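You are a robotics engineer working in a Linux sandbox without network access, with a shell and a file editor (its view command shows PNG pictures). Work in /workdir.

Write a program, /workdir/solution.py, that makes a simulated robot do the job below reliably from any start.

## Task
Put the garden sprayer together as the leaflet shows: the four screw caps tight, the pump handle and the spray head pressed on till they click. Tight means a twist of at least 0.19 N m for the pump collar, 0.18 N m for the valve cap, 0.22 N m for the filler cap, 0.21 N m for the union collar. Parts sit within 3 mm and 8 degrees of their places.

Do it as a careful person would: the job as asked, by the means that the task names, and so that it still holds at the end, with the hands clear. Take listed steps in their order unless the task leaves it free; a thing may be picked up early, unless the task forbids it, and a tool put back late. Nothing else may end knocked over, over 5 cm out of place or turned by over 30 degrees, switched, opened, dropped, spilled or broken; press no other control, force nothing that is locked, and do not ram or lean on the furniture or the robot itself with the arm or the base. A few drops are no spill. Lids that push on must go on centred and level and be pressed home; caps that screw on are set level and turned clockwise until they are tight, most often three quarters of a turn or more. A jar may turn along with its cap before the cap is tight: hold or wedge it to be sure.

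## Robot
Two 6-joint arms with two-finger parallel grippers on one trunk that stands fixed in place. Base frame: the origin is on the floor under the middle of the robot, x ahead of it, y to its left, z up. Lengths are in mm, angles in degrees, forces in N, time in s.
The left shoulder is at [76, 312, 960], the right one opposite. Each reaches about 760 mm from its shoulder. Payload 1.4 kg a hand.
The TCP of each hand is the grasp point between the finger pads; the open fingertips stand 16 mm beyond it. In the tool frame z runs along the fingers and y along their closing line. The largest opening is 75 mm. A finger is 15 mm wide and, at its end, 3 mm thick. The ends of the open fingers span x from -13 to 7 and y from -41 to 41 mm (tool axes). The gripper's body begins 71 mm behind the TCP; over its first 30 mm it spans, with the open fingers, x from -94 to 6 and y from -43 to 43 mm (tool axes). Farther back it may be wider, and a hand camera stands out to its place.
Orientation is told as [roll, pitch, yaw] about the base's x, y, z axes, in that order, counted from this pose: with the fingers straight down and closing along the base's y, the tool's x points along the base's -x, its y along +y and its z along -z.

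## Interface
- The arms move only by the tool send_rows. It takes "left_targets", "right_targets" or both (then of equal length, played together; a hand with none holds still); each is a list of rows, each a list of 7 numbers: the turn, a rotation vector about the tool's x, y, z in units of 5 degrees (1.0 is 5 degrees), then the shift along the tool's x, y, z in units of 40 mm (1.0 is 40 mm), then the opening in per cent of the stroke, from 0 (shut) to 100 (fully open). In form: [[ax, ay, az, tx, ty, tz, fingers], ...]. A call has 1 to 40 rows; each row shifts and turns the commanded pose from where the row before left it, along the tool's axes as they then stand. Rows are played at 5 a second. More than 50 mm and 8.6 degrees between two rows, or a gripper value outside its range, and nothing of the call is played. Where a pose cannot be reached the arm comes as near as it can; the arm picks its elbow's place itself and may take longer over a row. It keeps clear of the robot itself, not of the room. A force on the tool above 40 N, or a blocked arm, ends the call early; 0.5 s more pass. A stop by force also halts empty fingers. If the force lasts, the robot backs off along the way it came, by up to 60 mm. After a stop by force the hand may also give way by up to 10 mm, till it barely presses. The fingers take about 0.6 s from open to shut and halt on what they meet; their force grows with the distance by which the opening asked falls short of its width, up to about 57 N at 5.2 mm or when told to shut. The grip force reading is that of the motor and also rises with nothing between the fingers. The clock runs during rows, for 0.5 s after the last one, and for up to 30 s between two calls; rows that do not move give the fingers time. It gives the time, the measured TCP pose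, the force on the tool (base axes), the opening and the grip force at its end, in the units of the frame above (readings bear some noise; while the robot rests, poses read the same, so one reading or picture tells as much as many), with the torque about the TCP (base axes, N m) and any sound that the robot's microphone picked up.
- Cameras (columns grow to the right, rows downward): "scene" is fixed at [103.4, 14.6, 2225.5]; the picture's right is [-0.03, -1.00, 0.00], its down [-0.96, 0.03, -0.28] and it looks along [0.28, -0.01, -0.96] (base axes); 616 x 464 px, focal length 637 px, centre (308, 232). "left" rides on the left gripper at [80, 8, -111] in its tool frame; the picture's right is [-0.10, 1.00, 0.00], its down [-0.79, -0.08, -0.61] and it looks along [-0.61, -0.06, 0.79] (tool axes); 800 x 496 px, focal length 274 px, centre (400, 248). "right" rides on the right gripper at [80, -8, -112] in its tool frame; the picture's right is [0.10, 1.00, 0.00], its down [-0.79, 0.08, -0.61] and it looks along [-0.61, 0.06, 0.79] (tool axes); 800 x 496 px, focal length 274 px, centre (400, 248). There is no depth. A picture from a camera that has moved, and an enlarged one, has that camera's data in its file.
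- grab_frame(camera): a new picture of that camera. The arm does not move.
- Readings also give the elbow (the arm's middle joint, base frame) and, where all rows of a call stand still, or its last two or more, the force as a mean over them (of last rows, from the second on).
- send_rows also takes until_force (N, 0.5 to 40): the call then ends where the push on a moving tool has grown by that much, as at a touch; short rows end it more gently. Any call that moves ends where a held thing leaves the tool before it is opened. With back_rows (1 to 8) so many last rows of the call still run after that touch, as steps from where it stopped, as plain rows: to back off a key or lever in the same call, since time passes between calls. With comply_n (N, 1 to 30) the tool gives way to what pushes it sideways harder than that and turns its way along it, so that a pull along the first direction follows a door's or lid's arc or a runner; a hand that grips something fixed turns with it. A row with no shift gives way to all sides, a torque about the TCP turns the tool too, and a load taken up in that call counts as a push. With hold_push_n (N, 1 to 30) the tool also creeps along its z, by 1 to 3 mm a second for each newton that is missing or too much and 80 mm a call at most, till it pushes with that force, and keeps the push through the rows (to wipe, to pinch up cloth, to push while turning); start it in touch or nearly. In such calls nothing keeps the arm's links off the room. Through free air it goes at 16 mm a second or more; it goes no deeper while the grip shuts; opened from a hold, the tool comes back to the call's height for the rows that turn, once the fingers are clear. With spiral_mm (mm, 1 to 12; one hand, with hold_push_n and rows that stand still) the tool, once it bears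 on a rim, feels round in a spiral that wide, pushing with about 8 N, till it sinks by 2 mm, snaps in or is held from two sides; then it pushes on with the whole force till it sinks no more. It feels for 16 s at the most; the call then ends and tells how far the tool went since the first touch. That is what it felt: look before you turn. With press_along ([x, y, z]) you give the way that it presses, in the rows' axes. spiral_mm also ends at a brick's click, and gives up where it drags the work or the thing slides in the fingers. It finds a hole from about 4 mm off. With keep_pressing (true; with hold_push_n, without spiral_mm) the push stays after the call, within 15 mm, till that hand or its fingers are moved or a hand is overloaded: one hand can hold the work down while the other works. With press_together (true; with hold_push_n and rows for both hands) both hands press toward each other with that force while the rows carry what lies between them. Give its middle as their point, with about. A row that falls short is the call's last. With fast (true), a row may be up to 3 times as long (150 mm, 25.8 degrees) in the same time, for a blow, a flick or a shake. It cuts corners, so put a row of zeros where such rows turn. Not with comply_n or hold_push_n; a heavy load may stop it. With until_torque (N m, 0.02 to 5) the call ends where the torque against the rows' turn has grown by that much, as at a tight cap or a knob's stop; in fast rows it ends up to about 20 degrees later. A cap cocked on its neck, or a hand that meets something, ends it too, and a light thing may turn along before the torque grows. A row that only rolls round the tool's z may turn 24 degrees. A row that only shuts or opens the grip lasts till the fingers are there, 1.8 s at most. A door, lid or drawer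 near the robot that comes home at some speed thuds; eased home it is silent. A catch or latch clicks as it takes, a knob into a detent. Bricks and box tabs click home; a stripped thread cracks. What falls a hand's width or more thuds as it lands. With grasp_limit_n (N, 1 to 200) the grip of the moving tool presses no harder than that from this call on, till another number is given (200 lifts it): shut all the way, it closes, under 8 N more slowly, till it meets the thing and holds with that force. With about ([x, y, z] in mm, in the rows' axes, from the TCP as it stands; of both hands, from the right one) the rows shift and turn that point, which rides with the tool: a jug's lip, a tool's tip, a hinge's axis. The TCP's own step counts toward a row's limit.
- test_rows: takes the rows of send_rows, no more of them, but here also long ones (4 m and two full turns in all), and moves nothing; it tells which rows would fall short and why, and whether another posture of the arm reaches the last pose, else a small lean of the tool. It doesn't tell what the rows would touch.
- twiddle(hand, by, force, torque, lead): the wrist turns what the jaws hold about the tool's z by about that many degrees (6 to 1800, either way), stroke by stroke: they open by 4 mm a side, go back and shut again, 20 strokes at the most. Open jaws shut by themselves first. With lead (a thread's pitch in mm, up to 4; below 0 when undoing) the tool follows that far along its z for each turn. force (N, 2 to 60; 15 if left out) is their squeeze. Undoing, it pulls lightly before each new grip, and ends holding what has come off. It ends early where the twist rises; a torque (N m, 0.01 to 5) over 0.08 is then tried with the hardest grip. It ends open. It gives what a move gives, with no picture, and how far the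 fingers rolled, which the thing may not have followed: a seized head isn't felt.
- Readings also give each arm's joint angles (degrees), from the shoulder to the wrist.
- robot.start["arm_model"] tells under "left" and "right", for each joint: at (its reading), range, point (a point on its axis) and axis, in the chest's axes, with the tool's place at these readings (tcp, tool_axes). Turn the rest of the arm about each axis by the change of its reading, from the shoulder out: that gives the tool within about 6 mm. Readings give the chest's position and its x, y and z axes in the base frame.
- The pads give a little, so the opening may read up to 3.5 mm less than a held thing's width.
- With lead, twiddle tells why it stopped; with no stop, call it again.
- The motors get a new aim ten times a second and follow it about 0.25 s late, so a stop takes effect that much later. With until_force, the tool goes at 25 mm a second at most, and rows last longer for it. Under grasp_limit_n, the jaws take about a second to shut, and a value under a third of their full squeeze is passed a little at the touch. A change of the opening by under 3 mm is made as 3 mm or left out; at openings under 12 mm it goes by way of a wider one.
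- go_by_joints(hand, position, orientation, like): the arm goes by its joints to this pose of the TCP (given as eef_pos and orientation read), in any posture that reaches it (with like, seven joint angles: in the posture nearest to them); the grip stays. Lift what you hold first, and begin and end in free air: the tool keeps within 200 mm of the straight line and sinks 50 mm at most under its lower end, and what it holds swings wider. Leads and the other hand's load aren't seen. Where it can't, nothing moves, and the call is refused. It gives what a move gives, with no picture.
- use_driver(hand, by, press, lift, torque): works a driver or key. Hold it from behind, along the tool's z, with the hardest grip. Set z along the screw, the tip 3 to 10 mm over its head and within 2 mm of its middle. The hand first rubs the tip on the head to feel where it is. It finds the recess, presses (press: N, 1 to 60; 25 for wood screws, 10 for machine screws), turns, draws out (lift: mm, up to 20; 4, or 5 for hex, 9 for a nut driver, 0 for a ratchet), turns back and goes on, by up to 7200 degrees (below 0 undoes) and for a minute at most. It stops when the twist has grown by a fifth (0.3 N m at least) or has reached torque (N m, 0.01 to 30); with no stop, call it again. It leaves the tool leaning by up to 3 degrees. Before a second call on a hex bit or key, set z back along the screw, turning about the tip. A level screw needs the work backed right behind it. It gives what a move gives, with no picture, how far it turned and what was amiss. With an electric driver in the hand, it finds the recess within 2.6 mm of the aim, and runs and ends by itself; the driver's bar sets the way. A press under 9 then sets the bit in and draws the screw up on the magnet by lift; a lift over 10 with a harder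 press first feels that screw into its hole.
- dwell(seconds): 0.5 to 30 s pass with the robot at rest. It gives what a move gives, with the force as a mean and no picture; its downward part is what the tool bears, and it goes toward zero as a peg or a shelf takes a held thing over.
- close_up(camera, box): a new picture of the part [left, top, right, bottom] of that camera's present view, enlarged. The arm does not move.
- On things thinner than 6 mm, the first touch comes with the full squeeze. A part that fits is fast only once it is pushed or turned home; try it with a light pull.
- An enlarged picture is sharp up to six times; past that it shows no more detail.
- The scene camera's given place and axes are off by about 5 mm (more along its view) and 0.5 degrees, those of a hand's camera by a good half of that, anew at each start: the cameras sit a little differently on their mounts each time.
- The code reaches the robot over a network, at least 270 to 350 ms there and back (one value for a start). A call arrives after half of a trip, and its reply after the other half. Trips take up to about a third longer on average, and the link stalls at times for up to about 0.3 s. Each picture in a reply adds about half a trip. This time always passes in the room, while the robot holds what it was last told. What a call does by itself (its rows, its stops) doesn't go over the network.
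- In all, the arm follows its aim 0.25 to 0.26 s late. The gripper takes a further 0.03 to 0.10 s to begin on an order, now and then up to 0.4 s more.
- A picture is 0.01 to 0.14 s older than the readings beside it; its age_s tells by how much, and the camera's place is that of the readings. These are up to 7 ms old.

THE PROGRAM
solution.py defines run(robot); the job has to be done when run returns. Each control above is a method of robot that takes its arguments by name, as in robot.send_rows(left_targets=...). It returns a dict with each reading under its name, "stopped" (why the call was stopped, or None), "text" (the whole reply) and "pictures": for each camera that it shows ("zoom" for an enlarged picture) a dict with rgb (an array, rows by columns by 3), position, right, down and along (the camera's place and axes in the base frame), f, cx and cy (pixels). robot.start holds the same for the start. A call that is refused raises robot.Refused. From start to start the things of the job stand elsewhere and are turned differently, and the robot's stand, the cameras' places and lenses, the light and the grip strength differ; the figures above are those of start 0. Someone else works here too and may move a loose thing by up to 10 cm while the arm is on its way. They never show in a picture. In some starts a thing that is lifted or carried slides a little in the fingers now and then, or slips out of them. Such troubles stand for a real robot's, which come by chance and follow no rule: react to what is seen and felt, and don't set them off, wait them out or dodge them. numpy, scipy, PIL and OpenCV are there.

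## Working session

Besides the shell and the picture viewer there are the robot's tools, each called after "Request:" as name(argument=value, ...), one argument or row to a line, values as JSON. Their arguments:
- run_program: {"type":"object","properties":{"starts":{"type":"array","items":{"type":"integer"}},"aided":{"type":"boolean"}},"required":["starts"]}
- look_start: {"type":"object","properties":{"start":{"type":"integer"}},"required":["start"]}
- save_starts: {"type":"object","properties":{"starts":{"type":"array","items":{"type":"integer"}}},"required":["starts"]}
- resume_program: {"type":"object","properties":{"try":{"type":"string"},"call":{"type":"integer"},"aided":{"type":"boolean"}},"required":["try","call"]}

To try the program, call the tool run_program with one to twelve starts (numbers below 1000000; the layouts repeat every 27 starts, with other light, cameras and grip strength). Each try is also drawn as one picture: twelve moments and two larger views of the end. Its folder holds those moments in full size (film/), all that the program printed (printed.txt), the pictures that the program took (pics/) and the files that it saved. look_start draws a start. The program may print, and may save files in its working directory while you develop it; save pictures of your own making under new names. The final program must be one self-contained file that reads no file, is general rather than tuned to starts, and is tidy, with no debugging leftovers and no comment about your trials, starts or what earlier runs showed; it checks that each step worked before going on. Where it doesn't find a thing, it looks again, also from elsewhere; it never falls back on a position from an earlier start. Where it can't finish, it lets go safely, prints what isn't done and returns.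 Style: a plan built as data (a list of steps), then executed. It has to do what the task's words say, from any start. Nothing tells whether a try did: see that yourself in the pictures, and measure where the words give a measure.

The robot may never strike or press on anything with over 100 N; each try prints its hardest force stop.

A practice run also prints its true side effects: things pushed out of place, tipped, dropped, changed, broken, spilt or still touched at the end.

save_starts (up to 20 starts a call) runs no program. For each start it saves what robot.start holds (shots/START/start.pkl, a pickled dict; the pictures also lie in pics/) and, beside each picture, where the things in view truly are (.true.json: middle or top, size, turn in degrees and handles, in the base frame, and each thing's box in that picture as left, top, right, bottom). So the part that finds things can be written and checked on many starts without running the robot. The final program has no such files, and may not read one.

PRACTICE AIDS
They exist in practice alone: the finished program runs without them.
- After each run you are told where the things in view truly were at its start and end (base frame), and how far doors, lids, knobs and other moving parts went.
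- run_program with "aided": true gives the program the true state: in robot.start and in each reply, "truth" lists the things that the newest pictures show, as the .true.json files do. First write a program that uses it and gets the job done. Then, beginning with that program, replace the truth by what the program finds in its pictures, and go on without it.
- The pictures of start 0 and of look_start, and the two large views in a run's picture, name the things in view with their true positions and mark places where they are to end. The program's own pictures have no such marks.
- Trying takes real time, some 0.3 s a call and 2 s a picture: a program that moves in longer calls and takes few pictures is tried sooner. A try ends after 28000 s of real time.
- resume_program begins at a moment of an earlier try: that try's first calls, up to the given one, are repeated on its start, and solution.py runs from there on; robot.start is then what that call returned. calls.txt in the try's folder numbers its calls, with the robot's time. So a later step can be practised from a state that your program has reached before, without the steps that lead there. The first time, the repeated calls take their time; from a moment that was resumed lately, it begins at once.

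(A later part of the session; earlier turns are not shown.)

```bash
cd /workdir; ls; wc -l src/*.py dev/*.py; cat src/a_geom.py src/b_chain.py src/c_solids.py
```

```text
dev
mont.py
pics
runs
shots
solution.py
src
start0
    90 src/a_geom.py
    90 src/b_chain.py
   207 src/c_solids.py
   235 src/d_fit.py
    88 src/e_calib.py
   176 src/f_shapes.py
   200 src/g_arm.py
   258 src/h_cell.py
    32 src/hooks.py
   130 src/j_grasp.py
   131 src/k_skill.py
    32 dev/drv.py
    34 dev/exp1.py
    33 dev/fake.py
     8 dev/fr1.py
    24 dev/fr2.py
    24 dev/fr3.py
    12 dev/fr4.py
    12 dev/fr5.py
    15 dev/fr6.py
    17 dev/fr7.py
    15 dev/mos.py
    41 dev/pfit.py
    15 dev/pl.py
    49 dev/rb.py
    76 dev/sfm.py
    20 dev/t1.py
     6 dev/t10.py
    45 dev/t11.py
    20 dev/t12.py
    57 dev/t13.py
    15 dev/t14.py
    36 dev/t15.py
    13 dev/t16.py
    25 dev/t17.py
    10 dev/t18.py
    12 dev/t2.py
    14 dev/t3.py
    21 dev/t4.py
    31 dev/t5.py
    20 dev/t6.py
    17 dev/t7.py
    24 dev/t8.py
    29 dev/t9.py
    27 dev/viz.py
  2486 total
import numpy as np
from scipy.spatial.transform import Rotation

# --------------------------------------------------------------------------------------
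# Geometry helpers. A pose is a 4 x 4 matrix; lengths are in mm.
# --------------------------------------------------------------------------------------

UP = np.array([0.0, 0.0, 1.0])
TOOL_DOWN = np.diag([-1.0, 1.0, -1.0])


def unit(v):
    v = np.asarray(v, float)
    return v / np.maximum(np.linalg.norm(v, axis=-1, keepdims=True), 1e-12)


def rot(vector):
    return Rotation.from_rotvec(np.asarray(vector, float)).as_matrix()


def rotvec(matrix):
    return Rotation.from_matrix(matrix).as_rotvec()


def pose(position=(0, 0, 0), rotation=None):
    T = np.eye(4)
    T[:3, 3] = position
    if rotation is not None:
        T[:3, :3] = rotation
    return T


def inv(T):
    return pose(-T[:3, :3].T @ T[:3, 3], T[:3, :3].T)


def apply(T, points):
    return np.asarray(points, float) @ T[:3, :3].T + T[:3, 3]


def shifted(T, by):
    return pose(by) @ T


def turned(T, vector, about):
    R = rot(vector)
    return pose(about - R @ about, R) @ T


def angle_between(a, b):
    return float(np.degrees(np.arctan2(np.linalg.norm(np.cross(a, b)), np.dot(a, b))))


def swing(a, b):
    """The shortest turn, as a rotation vector, that takes direction a to b."""
    return unit(np.cross(a, b)) * np.radians(angle_between(a, b))


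def wrap(degrees):
    return (degrees + 180.0) % 360.0 - 180.0


def axis_pose(origin, axis, side=None):
    """A pose whose z is the axis and whose x points toward side."""
    z = unit(axis)
    if side is None:
        side = np.array([1.0, 0, 0]) if abs(z[0]) < 0.9 else np.array([0, 1.0, 0])
    y = unit(np.cross(z, side))
    return pose(origin, np.column_stack([np.cross(y, z), y, z]))


def tool_axes(yaw, tilt):
    """Tool axes with a level closing line; the fingers lean by tilt toward the heading yaw."""
    yaw, tilt = np.broadcast_arrays(np.radians(yaw), np.radians(tilt))
    cy, sy, ct, st = np.cos(yaw), np.sin(yaw), np.cos(tilt), np.sin(tilt)
    x = np.stack([-ct * cy, -ct * sy, -st], -1)
    y = np.stack([-sy, cy, 0 * cy], -1)
    z = np.stack([st * cy, st * sy, -ct], -1)
    return np.stack([x, y, z], -1)


def blend(A, B, share):
    turn = rotvec(B[:3, :3] @ A[:3, :3].T)
    return pose(A[:3, 3] + share * (B[:3, 3] - A[:3, 3]), rot(share * turn) @ A[:3, :3])


def gap(A, B):
    """Distance in mm and angle in degrees between two poses."""
    return (float(np.linalg.norm(A[:3, 3] - B[:3, 3])),
            float(np.degrees(np.linalg.norm(rotvec(A[:3, :3].T @ B[:3, :3])))))
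from a_geom import *

# --------------------------------------------------------------------------------------
# Arm kinematics
# --------------------------------------------------------------------------------------


class Chain:
    """Closed-form kinematics of one arm, with its measures taken from the arm model.

    Its six angles are: heading, shoulder, elbow, wrist pitch, wrist yaw and roll, in degrees;
    with all of them zero the arm stands straight up.
    """

    JOINTS = [0, 1, 3, 4, 5, 6]

    def __init__(self, model, chest):
        points = np.array(model["point"])[self.JOINTS] + chest
        axes = np.array(model["axis"])[self.JOINTS]
        tool = pose(np.array(model["tcp"]) + chest, np.array(model["tool_axes"]).T)
        x, z = tool[:3, 0], tool[:3, 2]
        wrist = points[5] + z * np.dot(points[4] - points[5], z)
        self.base = np.array([points[0, 0], points[0, 1], points[1, 2]])
        self.shoulder = np.linalg.norm(points[1] - self.base)
        self.upper = np.linalg.norm(points[2] - points[1])
        self.fore = np.linalg.norm(points[3] - points[2])
        self.neck = np.linalg.norm(wrist - points[3])
        self.hand = np.array([np.dot(tool[:3, 3] - wrist, x), 0, np.dot(tool[:3, 3] - wrist, z)])
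        angles = self.solve(tool[None])[0][0]
        signs = np.sign(np.sum(self.frames(angles)[1] * axes, axis=1))
        span = np.array(model["range"])[self.JOINTS] - np.array(model["at"])[self.JOINTS, None]
        self.limits = np.sort(angles[:, None] + signs[:, None] * span, axis=1)

    def solve(self, tools):
        """Angles for an array of tool poses, and by how many mm the arm is short of stretched."""
        R, z = tools[:, :3, :3], tools[:, :3, 2]
        wrist = tools[:, :3, 3] - R @ self.hand - self.base
        heading = np.arctan2(wrist[:, 1], wrist[:, 0])
        out = np.stack([np.cos(heading), np.sin(heading), 0 * heading], 1)
        side = np.stack([-out[:, 1], out[:, 0], 0 * heading], 1)
        pitch = np.arctan2(np.sum(z * out, 1), z[:, 2]) % (2 * np.pi)
        yaw = np.arcsin(np.clip(np.sum(z * side, 1), -1, 1))
        ahead = out * np.cos(pitch)[:, None] - UP * np.sin(pitch)[:, None]
        roll = np.arctan2(-np.sum(ahead * R[:, :, 1], 1), np.sum(ahead * R[:, :, 0], 1))
        r = np.hypot(wrist[:, 0], wrist[:, 1]) - self.shoulder - self.neck * np.sin(pitch)
        h = wrist[:, 2] - self.neck * np.cos(pitch)
        far = np.hypot(r, h)
        cosine = (far ** 2 - self.upper ** 2 - self.fore ** 2) / (2 * self.upper * self.fore)
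        elbow = np.arccos(np.clip(cosine, -1, 1))
        lean = np.arctan2(r, h) - np.arctan2(self.fore * np.sin(elbow),
                                             self.upper + self.fore * np.cos(elbow))
        angles = np.stack([heading, lean, elbow, pitch - lean - elbow, yaw, roll], 1)
        return np.degrees(angles), self.upper + self.fore - far

    def slack(self, tools):
        """How far each pose is from the nearest limit of the arm, in degrees or mm."""
        angles, spare = self.solve(tools)
        room = np.minimum(angles - self.limits[:, 0], self.limits[:, 1] - angles).min(axis=1)
        return np.minimum(room, spare)

    def angles(self, tool):
        return self.solve(tool[None])[0][0]

    def frames(self, angles):
        """Joint points, joint axes and the tool pose; angles may be an array of postures."""
        q = np.radians(np.asarray(angles, float))
        heading, yaw, roll = q[..., 0, None], q[..., 4, None], q[..., 5, None]
        zero = 0 * heading
        out = np.concatenate([np.cos(heading), np.sin(heading), zero], -1)
        side = np.concatenate([-np.sin(heading), np.cos(heading), zero], -1)
        leans = np.cumsum(q[..., 1:4], -1)[..., None]
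        links = out[..., None, :] * np.sin(leans) + UP * np.cos(leans)
        base = self.base + zero
        shoulder = base + self.shoulder * out
        elbow = shoulder + self.upper * links[..., 0, :]
        bend = elbow + self.fore * links[..., 1, :]
        wrist = bend + self.neck * links[..., 2, :]
        ahead = np.cross(side, links[..., 2, :])
        z = links[..., 2, :] * np.cos(yaw) + side * np.sin(yaw)
        x = ahead * np.cos(roll) + np.cross(z, ahead) * np.sin(roll)
        tool = np.zeros(q.shape[:-1] + (4, 4))
        tool[..., :3, :3] = np.stack([x, np.cross(z, x), z], -1)
        tool[..., :3, 3] = wrist + tool[..., :3, :3] @ self.hand
        tool[..., 3, 3] = 1
        points = np.stack([base, shoulder, elbow, bend, wrist, wrist], -2)
        axes = np.stack([UP + zero, side, side, side, -ahead, z], -2)
        return points, axes, tool

    def tool(self, angles):
        return self.frames(angles)[2]
from b_chain import *
from scipy.spatial import ConvexHull

# --------------------------------------------------------------------------------------
# Solids. Each tells its edges as seen from an eye, what it hides, and how far points are
# from it. An edge sample is a point, the edge's direction, the outward normal and a kind.
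# --------------------------------------------------------------------------------------

OUTLINE, CREASE, PRINTED = 0, 1, 2


def stack_edges(pieces):
    if not pieces:
        return np.zeros((0, 3)), np.zeros((0, 3)), np.zeros((0, 3)), np.zeros(0, int)
    return tuple(np.concatenate(column) for column in zip(*pieces))


def straight_edge(a, b, normal, kind, spacing):
    count = max(1, int(np.linalg.norm(b - a) / spacing))
    share = (np.arange(count)[:, None] + 0.5) / count
    return (a + share * (b - a), np.tile(unit(b - a), (count, 1)), np.tile(normal, (count, 1)),
            np.full(count, kind))


class Lathe:
    """A solid of revolution, from a closed outline of (radius, height) that runs anticlockwise."""

    def __init__(self, outline, place=None):
        self.place = np.eye(4) if place is None else place
        self.a = np.array(outline, float)
        self.b = np.roll(self.a, -1, axis=0)
        along = unit(self.b - self.a)
        self.normals = np.column_stack([along[:, 1], -along[:, 0]])
        before = np.roll(along, 1, axis=0)
        self.bends = np.arctan2(before[:, 0] * along[:, 1] - before[:, 1] * along[:, 0],
                                np.sum(before * along, 1))
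        self.radius, self.low, self.high = self.a[:, 0].max(), *np.sort(self.a[:, 1])[[0, -1]]
        self.centre = apply(self.place, [0, 0, (self.low + self.high) / 2])
        self.size = np.hypot(self.radius, (self.high - self.low) / 2)

    def edges(self, eye, spacing):
        eye = apply(inv(self.place), eye)
        far, bearing = np.hypot(eye[0], eye[1]), np.arctan2(eye[1], eye[0])
        pieces = []
        for i, (r, z) in enumerate(self.a):
            now, before = self.normals[i], self.normals[i - 1]
            if r > 0 and abs(self.bends[i]) > 0.1:
                count = max(16, int(2 * np.pi * r / spacing))
                phi = (np.arange(count) + 0.5) * 2 * np.pi / count
                out = np.column_stack([np.cos(phi + bearing), np.sin(phi + bearing), 0 * phi])
                facing = [n[0] * (far * np.cos(phi) - r) + n[1] * (eye[2] - z) > 0
                          for n in (now, before)]
                outline = (facing[0] != facing[1]) & (self.bends[i] > 0)
                keep = outline | (facing[0] & facing[1] & (abs(self.bends[i]) > 0.7))
                mean = unit(now + before)
                pieces.append(((out * r + UP * z)[keep], np.cross(UP, out)[keep],
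                               (out * mean[0] + UP * mean[1])[keep],
                               np.where(outline, OUTLINE, CREASE)[keep]))
            if now[0] > 0.05 and np.linalg.norm(self.b[i] - self.a[i]) > min(2.0, spacing):
                cosine = (now[0] * r - now[1] * (eye[2] - z)) / (now[0] * max(far, 1e-6))
                for sign in (-1, 1) if abs(cosine) < 1 else ():
                    phi = bearing + sign * np.arccos(cosine)
                    out = np.array([np.cos(phi), np.sin(phi), 0])
                    ends = [out * p[0] + UP * p[1] for p in (self.a[i], self.b[i])]
                    pieces.append(straight_edge(*ends, out * now[0] + UP * now[1], OUTLINE, spacing))
        points, along, normals, kinds = stack_edges(pieces)
        R = self.place[:3, :3]
        return apply(self.place, points), along @ R.T, normals @ R.T, kinds

    def hides(self, eye, points):
        back = inv(self.place)
        p = apply(back, points)[:, :, None]
        d = apply(back, eye)[None, :, None] - p
        rise = self.b[:, 1] - self.a[:, 1]
        flat = np.abs(rise) < 1e-9
        with np.errstate(all="ignore"):
            t = (self.a[flat, 1] - p[:, 2]) / d[:, 2]
            r = np.hypot(p[:, 0] + t * d[:, 0], p[:, 1] + t * d[:, 1])
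            hit = ((t > 0) & (t < 1) & ((r - self.a[flat, 0]) * (r - self.b[flat, 0]) < 0)).any(1)
            a, b = self.a[~flat], self.b[~flat]
            slope = (b[:, 0] - a[:, 0]) / rise[~flat]
            r0, r1 = a[:, 0] + slope * (p[:, 2] - a[:, 1]), slope * d[:, 2]
            square = d[:, 0] ** 2 + d[:, 1] ** 2 - r1 ** 2
            half = p[:, 0] * d[:, 0] + p[:, 1] * d[:, 1] - r0 * r1
            root = np.sqrt(half ** 2 - square * (p[:, 0] ** 2 + p[:, 1] ** 2 - r0 ** 2))
            for t in ((root - half) / square, (-root - half) / square):
                z = p[:, 2] + t * d[:, 2]
                hit |= ((t > 0) & (t < 1) & ((z - a[:, 1]) * (z - b[:, 1]) < 0)).any(1)
        return hit

    def distance(self, points):
        p = apply(inv(self.place), points)
        q = np.column_stack([np.hypot(p[:, 0], p[:, 1]), p[:, 2]])[:, None] - self.a
        along = self.b - self.a
        share = np.clip(np.sum(q * along, 2) / np.sum(along ** 2, 1), 0, 1)
        nearest = np.linalg.norm(q - share[..., None] * along, axis=2)
        nearest = nearest[:, (self.a[:, 0] > 0) | (self.b[:, 0] > 0)].min(1)
        level = (q[..., 1] >= 0) != (q[..., 1] >= along[:, 1])
        crossed = level & (self.normals[:, 0] * np.sum(q * self.normals, 2) < 0)
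        return np.where(crossed.sum(1) % 2, -nearest, nearest)

    def surface(self, spacing):
        rings = []
        for a, b in zip(self.a, self.b):
            for share in np.arange(0, 1, min(1.0, spacing / np.linalg.norm(b - a))):
                r, z = a + share * (b - a)
                phi = np.linspace(0, 2 * np.pi, max(6, int(2 * np.pi * r / spacing)), endpoint=False)
                rings.append(np.column_stack([r * np.cos(phi), r * np.sin(phi), z + 0 * phi]))
        return apply(self.place, np.concatenate(rings))


class Hull:
    """The convex hull of some points."""

    def __init__(self, points):
        hull = ConvexHull(points)
        self.corners = hull.points[hull.vertices]
        self.triangles = hull.points[hull.simplices]
        self.planes = np.unique(np.round(hull.equations, 6), axis=0)
        self.centre = (hull.min_bound + hull.max_bound) / 2
        self.size = np.linalg.norm(self.corners - self.centre, axis=1).max()
        face, slot = np.nonzero(hull.neighbors > np.arange(len(hull.simplices))[:, None])
        sides = np.stack([hull.equations[face], hull.equations[hull.neighbors[face, slot]]], 1)
        ends = hull.points[hull.simplices[face[:, None], (slot[:, None] + [1, 2]) % 3]]
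        flatness = np.sum(sides[:, 0, :3] * sides[:, 1, :3], 1)
        real = flatness < 0.9999
        self.sides, self.ends, self.sharp = sides[real], ends[real], flatness[real] < 0.7

    def edges(self, eye, spacing):
        facing = self.sides[..., :3] @ eye + self.sides[..., 3] > 0
        outline = facing[:, 0] != facing[:, 1]
        long = np.linalg.norm(self.ends[:, 0] - self.ends[:, 1], axis=1) > spacing / 2
        return stack_edges([
            straight_edge(*self.ends[i], unit(self.sides[i, :, :3].sum(0)),
                          OUTLINE if outline[i] else CREASE, spacing)
            for i in np.nonzero(long & (outline | (facing.all(1) & self.sharp)))[0]])

    def hides(self, eye, points):
        start = points @ self.planes[:, :3].T + self.planes[:, 3]
        rate = (eye - points) @ self.planes[:, :3].T
        t = -start / np.where(np.abs(rate) < 1e-9, 1e-9, rate)
        enter = np.where(rate < 0, t, 0).max(1)
        return enter < np.where(rate < 0, 1, t).min(1).clip(max=1)

    def distance(self, points):
        return (points @ self.planes[:, :3].T + self.planes[:, 3]).max(1)

    def surface(self, spacing):
        edges = [straight_edge(a, b, UP, CREASE, spacing)[0] for a, b in self.ends]
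        return np.concatenate(edges + [self.corners])


class Lines:
    """Edges of one kind, given by their ends; they hide and obstruct nothing."""

    def __init__(self, lines, normal, kind):
        self.lines, self.normal, self.kind = np.array(lines, float), np.array(normal, float), kind
        self.centre, self.size = self.lines.mean((0, 1)), 0.0

    def edges(self, eye, spacing):
        return stack_edges([straight_edge(a, b, self.normal, self.kind, spacing) for a, b in self.lines])


def box(xs, ys, zs, rounding=0.0):
    spans = [(min(s) + rounding, max(s) - rounding) for s in (xs, ys, zs)]
    arc = np.linspace(0, np.pi / 2, 4)
    eighth = np.array([[np.cos(a) * np.cos(b), np.sin(a) * np.cos(b), np.sin(b)]
                       for a in arc for b in arc]) * rounding
    return np.concatenate([[spans[0][i], spans[1][j], spans[2][k]] + eighth * (2 * np.array([i, j, k]) - 1)
                           for i in (0, 1) for j in (0, 1) for k in (0, 1)])


class Thing:
    """Solids at a pose. Those of a thing that isn't crisp only hide and obstruct."""

    def __init__(self, name, solids, place=None, crisp=True):
        self.name, self.solids, self.crisp = name, solids, crisp
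        self.pose = np.eye(4) if place is None else place

    def edges(self, eye, spacing):
        eye = apply(inv(self.pose), eye)
        points, along, normals, kinds = stack_edges([s.edges(eye, spacing) for s in self.solids])
        R = self.pose[:3, :3]
        return apply(self.pose, points), along @ R.T, normals @ R.T, kinds

    def hides(self, eye, points):
        back = inv(self.pose)
        eye, points = apply(back, eye), apply(back, points)
        rays = unit(points - eye)
        hidden = np.zeros(len(points), bool)
        for solid in self.solids:
            near = ~hidden & (np.linalg.norm(np.cross(rays, solid.centre - eye), axis=1) < solid.size)
            if near.any():
                hidden[near] = solid.hides(eye, points[near])
        return hidden

    def distance(self, points, within):
        """Distance of each point, or its value of within where it is farther than that."""
        points = apply(inv(self.pose), points)
        result = np.broadcast_to(within, len(points)).astype(float)
        for solid in self.solids:
            if solid.size:
                offsets = points - solid.centre
                near = np.nonzero(np.einsum("ij,ij->i", offsets, offsets) < (solid.size + within) ** 2)[0]
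                if len(near):
                    result[near] = np.minimum(result[near], solid.distance(points[near]))
        return result
```

```bash
cd /workdir; cat src/d_fit.py src/e_calib.py
```

```text
from c_solids import *
import cv2

# --------------------------------------------------------------------------------------
# Fitting things and cameras to the edges in pictures
# --------------------------------------------------------------------------------------


class View:
    """A picture and the best known pose of its camera. Its blinds hide things in it alone."""

    def __init__(self, picture, place, blinds=()):
        self.rgb, self.f = picture["rgb"], picture["f"]
        self.middle = np.array([picture["cx"], picture["cy"]])
        self.size = np.array(self.rgb.shape[1::-1])
        self.pose, self.blinds, self.blurred = place, list(blinds), {}

    @property
    def eye(self):
        return self.pose[:3, 3]

    def project(self, points):
        p = apply(inv(self.pose), points)
        return self.middle + self.f * p[..., :2] / np.maximum(p[..., 2:], 1e-3), p[..., 2]

    def rays(self, pixels):
        flat = (np.asarray(pixels, float) - self.middle) / self.f
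        return np.concatenate([flat, np.ones(flat.shape[:-1] + (1,))], -1) @ self.pose[:3, :3].T

    def shows(self, pixels, border=3):
        return np.all((pixels > border) & (pixels < self.size - border), axis=-1)

    def smooth(self, sigma):
        sigma = float(0.8 * 1.5 ** np.round(np.log(max(sigma, 0.8) / 0.8) / np.log(1.5)))
        if sigma not in self.blurred:
            self.blurred = {sigma: cv2.GaussianBlur(self.rgb.astype(np.float32), (0, 0), sigma)}
        return self.blurred[sigma]


def sample(image, pixels):
    """Image values at an array of pixel positions."""
    flat = pixels.reshape(-1, 2).astype(np.float32) - 0.5
    padded = np.pad(flat, ((0, -len(flat) % 512 or 512), (0, 0))).reshape(-1, 512, 2)
    values = cv2.remap(image, padded, None, cv2.INTER_LINEAR, borderMode=cv2.BORDER_REPLICATE)
    return values.reshape(-1, *image.shape[2:])[:len(flat)].reshape(pixels.shape[:-1] + image.shape[2:])


class Edges:
    """The edge samples of a thing that a view shows."""

    def __init__(self, view, thing, others, step=7.0, most=500):
        centre = apply(thing.pose, np.mean([s.centre for s in thing.solids], axis=0))
        spacing = step * max(np.linalg.norm(centre - view.eye), 80.0) / view.f
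        points, along, normals, kinds = thing.edges(view.eye, max(spacing, 0.8))
        pixels, depth = view.project(points)
        keep = np.nonzero(view.shows(pixels) & (depth > 30))[0]
        keep = keep[::1 + len(keep) // (2 * most)]
        for other in [thing] + [t for t in list(others) + view.blinds if t is not thing]:
            lift = 0.08 if other is thing else 0.3
            keep = keep[~other.hides(view.eye, points[keep] + lift * normals[keep])]
        self.view, self.thing = view, thing
        self.points, self.kinds = points[keep], kinds[keep]
        self.pixels, self.depth = pixels[keep], depth[keep]
        self.along = unit(view.project(self.points + 0.1 * along[keep])[0] - self.pixels)
        across = self.along[:, ::-1] * [1, -1]
        outward = view.project(self.points + 0.1 * normals[keep])[0] - self.pixels
        self.across = across * np.where(np.sum(across * outward, 1) < 0, -1, 1)[:, None]

    def __len__(self):
        return len(self.points)

    def slopes(self):
        """Pixels that each sample moves across its edge per unit of a twist (shift, turn)."""
        flat = (self.pixels - self.view.middle) / self.view.f
        local = np.column_stack([self.across, -np.sum(self.across * flat, 1)])
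        pull = (local * (self.view.f / self.depth)[:, None]) @ self.view.pose[:3, :3].T
        return np.hstack([pull, np.cross(self.points, pull)])

    def peaks(self, reach, count=5):
        """Offsets in pixels and strengths (0 to 1) of the picture's edges across each sample."""
        step = max(1.0, reach / 30)
        offsets = np.arange(-np.ceil(reach / step) - 5, np.ceil(reach / step) + 6) * step
        image = self.view.smooth(0.7 * step)
        line = self.pixels[:, None] + offsets[:, None] * self.across[:, None]
        ahead, behind = (sample(image, line + side * 2 * step * self.along[:, None]) for side in (1, -1))
        colours = (ahead + behind + sample(image, line)) / 3
        change = np.linalg.norm(colours[:, 4:-2] - colours[:, 2:-4], axis=2)
        aslant = np.linalg.norm(ahead - behind, axis=2)[:, 3:-3]
        grey = colours.mean(2)
        dip = np.minimum(grey[:, 6:], grey[:, :-6]) - grey[:, 3:-3]
        valley = (grey[:, 6:] + grey[:, :-6]) / 2 - grey[:, 3:-3]
        printed = (self.kinds == PRINTED)[:, None]
        response = np.where(printed, valley, change)
        contrast = np.where(printed, 2 * dip, change - 0.6 * aslant) / (grey[:, 3:-3] + 25)
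        left, mid, right = response[:, :-2], response[:, 1:-1], response[:, 2:]
        strength = np.maximum(contrast[:, 1:-1] - 0.02, 0)
        strength = strength / (strength + 0.15) * ((mid >= left) & (mid > right))
        strength = strength * self.view.shows(line[:, 4:-4], 2)
        where = offsets[4:-4] + step * 0.5 * (left - right) / np.minimum(left - 2 * mid + right, -1e-6)
        best = np.argsort(-strength, axis=1)[:, :count]
        return np.take_along_axis(where, best, 1), np.take_along_axis(strength, best, 1), step


def twists(centre, shift, turn, axes=None):
    """The ways a body may be off, one standard deviation each: mm along and degrees about axes."""
    axes = np.eye(3) if axes is None else axes[:3, :3]
    shifts = (axes * shift).T
    turns = (axes * np.radians(turn)).T
    ways = np.vstack([np.hstack([shifts, 0 * shifts]), np.hstack([np.cross(centre, turns), turns])])
    return ways[np.abs(ways).sum(1) > 0].T


def twisted(T, twist):
    """A pose moved by a twist, which is small where the pose stands."""
    shift = twist[:3] + np.cross(twist[3:], T[:3, 3])
    return pose(T[:3, 3] + shift, rot(twist[3:]) @ T[:3, :3])


class Fit:
    """Moves views and things till the things' edges lie on those in the pictures.

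    Each freedom is a list of views and things that move together, and their twists. The fit
    looks for edges within each of the reaches (mm) in turn.
    """

    def __init__(self, views, things, freedoms, reaches=(3.0, 1.2), others=(), step=7.0):
        self.views, self.things, self.step = views, things, step
        self.hiding = list(things) + list(others)
        self.ways, start = {}, 0
        count = sum(ways.shape[1] for _, ways in freedoms)
        for members, ways in freedoms:
            for member in members:
                self.ways.setdefault(member, np.zeros((6, count)))[:, start:start + ways.shape[1]] = ways
            start += ways.shape[1]
        self.moved, self.spread = np.zeros(count), np.eye(count)
        self.groups, self.hits = [], []
        for turn, reach in enumerate(reaches):
            self.settle(reach, search=turn == 0)

    def settle(self, reach, search):
        still = np.zeros((6, len(self.moved)))
        groups = [Edges(v, t, self.hiding, self.step) for v in self.views for t in self.things if t.crisp]
        self.groups = [g for g in groups if len(g)]
        if not self.groups:
            return
        columns = []
        for g in self.groups:
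            scale = g.view.f / g.depth
            span = max(reach * np.median(scale), 3.0)
            where, strength, step = g.peaks(span)
            slopes = g.slopes() @ (self.ways.get(g.thing, still) - self.ways.get(g.view, still))
            trust = np.where(g.kinds == CREASE, 0.5, 1.0) / np.sqrt(1 + len(g) / 40)
            columns.append((where, strength, slopes, np.full(len(g), span),
                            np.hypot(0.6 * step, 0.15 * scale), trust))
        where, strength, slopes, span, noise, trust = (np.concatenate(c) for c in zip(*columns))

        def merit(moves, width):
            miss = (where[None] - (moves @ slopes.T)[..., None]) / width[:, None]
            found = (strength * np.exp(-0.5 * miss ** 2)).max(2)
            return found @ trust - 0.15 * np.sum((moves + self.moved) ** 2, 1)

        def climb(move, widths):
            for width in widths:
                miss = where - (slopes @ move)[:, None]
                pull = strength ** 2 * np.exp(-0.5 * (miss / width[:, None]) ** 2)
                total = pull.sum(1)
                weight = trust * total / (total + 0.04) / width ** 2
                normal = (slopes.T * weight) @ slopes + np.eye(len(move))
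                offset = (pull * miss).sum(1) / (total + 1e-12)
                move = move + np.linalg.solve(normal, slopes.T @ (weight * offset) - move - self.moved)
            return move, normal

        starts = np.zeros((1, len(self.moved)))
        if search:
            guesses = np.random.default_rng(0).normal(size=(240, len(self.moved))) * 1.2
            scores = np.concatenate([merit(g, np.maximum(span / 5, noise)) for g in np.split(guesses, 8)])
            starts = np.vstack([starts, guesses[np.argsort(-scores)[:5]]])
        widths = [np.maximum(span * share, noise) for share in (.35, .3, .25, .2, .15, .1, .07, .05, 0, 0)]
        climbs = [climb(start, widths) for start in starts]
        move, normal = climbs[int(np.argmax(merit(np.array([c[0] for c in climbs]), 1.5 * noise)))]
        self.moved += move
        self.spread = np.linalg.inv(normal)
        for member, ways in self.ways.items():
            member.pose = twisted(member.pose, ways @ move)
        miss = (where - (slopes @ move)[:, None]) / noise[:, None]
        hits = ((strength > 0.2) & (np.abs(miss) < 2.2)).any(1)
        self.hits = np.split(hits, np.cumsum([len(g) for g in self.groups])[:-1])

    def support(self, thing=None, view=None):
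        """The share of outline samples that met an edge, and how many were in view."""
        hits = [h[g.kinds != CREASE] for g, h in zip(self.groups, self.hits)
                if thing in (None, g.thing) and view in (None, g.view)]
        hits = np.concatenate(hits) if hits else np.zeros(0)
        return (float(hits.mean()) if len(hits) else 0.0), len(hits)

    def doubt(self, member, centre):
        """Covariance of the shift of a point of a member, and of its turn."""
        ways = self.ways[member]
        ways = np.vstack([ways[:3] + np.cross(ways[3:].T, centre).T, ways[3:]])
        return ways @ self.spread @ ways.T

    def knowledge(self, member):
        """The inverse covariance, from the pictures alone, of a member that is free in all ways."""
        ways = self.ways[member]
        used = np.abs(ways).sum(0) > 0
        ways = np.vstack([ways[:3] + np.cross(ways[3:].T, member.pose[:3, 3]).T, ways[3:]])[:, used]
        back = np.linalg.inv(ways)
        return back.T @ (np.linalg.inv(self.spread[np.ix_(used, used)]) - np.eye(6)) @ back


def likeness(view, edges, moves, blur):
    """How well the edges lie on the picture's after each of an array of rigid moves."""
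    image = view.smooth(blur)
    scale = 2.5 * blur / (image.mean(2) + 25)
    dx, dy = (cv2.Sobel(image, -1, *order, ksize=1) / 2 for order in ((1, 0), (0, 1)))
    xx, yy, xy = (dx * dx).sum(2), (dy * dy).sum(2), (dx * dy).sum(2)
    size = np.sqrt(xx + yy) + 1e-6
    strength = size * scale / (size * scale + 0.15)
    field = np.dstack([xx - yy, 2 * xy]) * (strength / size ** 2)[..., None]
    points, across = (np.concatenate([getattr(e, name) for e in edges]) for name in ("points", "across"))
    doubled = np.column_stack([across[:, 0] ** 2 - across[:, 1] ** 2, 2 * across[:, 0] * across[:, 1]])
    scores = []
    for batch in np.array_split(moves, 1 + len(moves) * len(points) // 200000):
        pixels = view.project(points @ np.swapaxes(batch[:, :3, :3], 1, 2) + batch[:, None, :3, 3])[0]
        found = np.sum(sample(field.astype(np.float32), pixels) * doubled, 2)
        scores.append(np.mean(found * view.shows(pixels), 1))
    return np.concatenate(scores)


def moves_of(twists_, centre):
    """Rigid moves for an array of twists that are small at the centre."""
    moves = np.tile(np.eye(4), (len(twists_), 1, 1))
    moves[:, :3, :3] = rot(twists_[:, 3:])
    moves[:, :3, 3] = centre + twists_[:, :3] + np.cross(twists_[:, 3:], centre) - moves[:, :3, :3] @ centre
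    return moves
from d_fit import *

# --------------------------------------------------------------------------------------
# Where an arm truly is. The bench's frame has the base's axes and its origin under the tank.
# --------------------------------------------------------------------------------------


def twist_between(A, B):
    """The twist that takes pose A to B, as a shift of its origin and a turn."""
    return np.concatenate([B[..., :3, 3] - A[..., :3, 3],
                           rotvec(B[..., :3, :3] @ np.swapaxes(A[..., :3, :3], -1, -2))], -1)


def about_origin(point):
    """Turns a shift of the point and a turn about it into a twist."""
    change = np.eye(6)
    change[:3, 3:] = np.cross(point, np.eye(3)).T
    return change


class Calibration:
    """An arm's joint offsets, its place at the bench and its camera's place on the hand.

    They are learnt from the pictures in which the bench has been found.
    """

    SPREAD = np.array([0.8, 0.8, 1.0, 4.0, 2.0, 2.0] + [16.0, 14.0, 8.0] + [2.0, 2.0, 3.5] + [0.3] * 3)
    SCATTER = np.array([0.6] * 3 + [np.radians(0.12)] * 3)

    def __init__(self, chain, mount, bench):
        self.chain, self.given_mount, self.bench = chain, mount, np.asarray(bench, float)
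        self.values, self.spread = np.zeros(15), np.diag(self.SPREAD ** 2)
        self.sights, self.mount_sights = [], []

    def mount(self, values=None):
        values = self.values if values is None else values
        return self.given_mount @ pose(values[9:12], rot(np.radians(values[12:])))

    def true_tool(self, angles, values=None):
        values = self.values if values is None else values
        return shifted(self.chain.tool(angles + values[:6]), values[6:9] - self.bench)

    def camera(self, angles, values=None):
        return self.true_tool(angles, values) @ self.mount(values)

    def postures(self, tools):
        """The angles that the motors read at true tool poses, and the slack that is left."""
        angles, spare = self.chain.solve(shifted(tools, self.bench - self.values[6:9]))
        angles = angles - self.values[:6]
        limits = self.chain.limits
        room = np.minimum(angles - limits[:, 0], limits[:, 1] - angles).min(axis=1)
        return angles, np.minimum(room, spare)

    def linearised(self, place):
        now = place(self.values)
        return now, np.stack([twist_between(now, place(self.values + 0.01 * way)) / 0.01
                              for way in np.eye(15)], -1)

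    def doubt(self, angles):
        """The ways in which the camera may be off at a posture."""
        now, slopes = self.linearised(lambda values: self.camera(angles, values))
        spread = slopes @ self.spread @ slopes.T + np.diag(self.SCATTER ** 2)
        return about_origin(now[:3, 3]) @ np.linalg.cholesky(spread)

    def learn(self, angles, camera, knowledge):
        """Takes in a camera's pose, known by the given inverse covariance."""
        knowledge = np.linalg.solve(np.eye(6) + knowledge * self.SCATTER ** 2, knowledge)
        self.sights.append((angles, camera, knowledge))
        self.update()

    def learn_mount(self, mount, knowledge):
        self.mount_sights.append((mount, knowledge))
        self.update()

    def update(self):
        for _ in range(3):
            normal, pull = np.diag(self.SPREAD ** -2.0), -self.values / self.SPREAD ** 2
            terms = [(*self.linearised(self.mount), *sight) for sight in self.mount_sights]
            if self.sights:
                angles, cameras, knowledge = (np.array(column) for column in zip(*self.sights))
                terms += zip(*self.linearised(lambda v: self.camera(angles, v)), cameras, knowledge)
            for now, slopes, seen, knowledge in terms:
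                miss = twist_between(now, seen)
                knowledge = knowledge / (1 + max(0.0, miss @ knowledge @ miss - 15) / 30)
                normal += slopes.T @ knowledge @ slopes
                pull += slopes.T @ knowledge @ miss
            self.spread = np.linalg.inv(normal)
            self.values = self.values + self.spread @ pull
```

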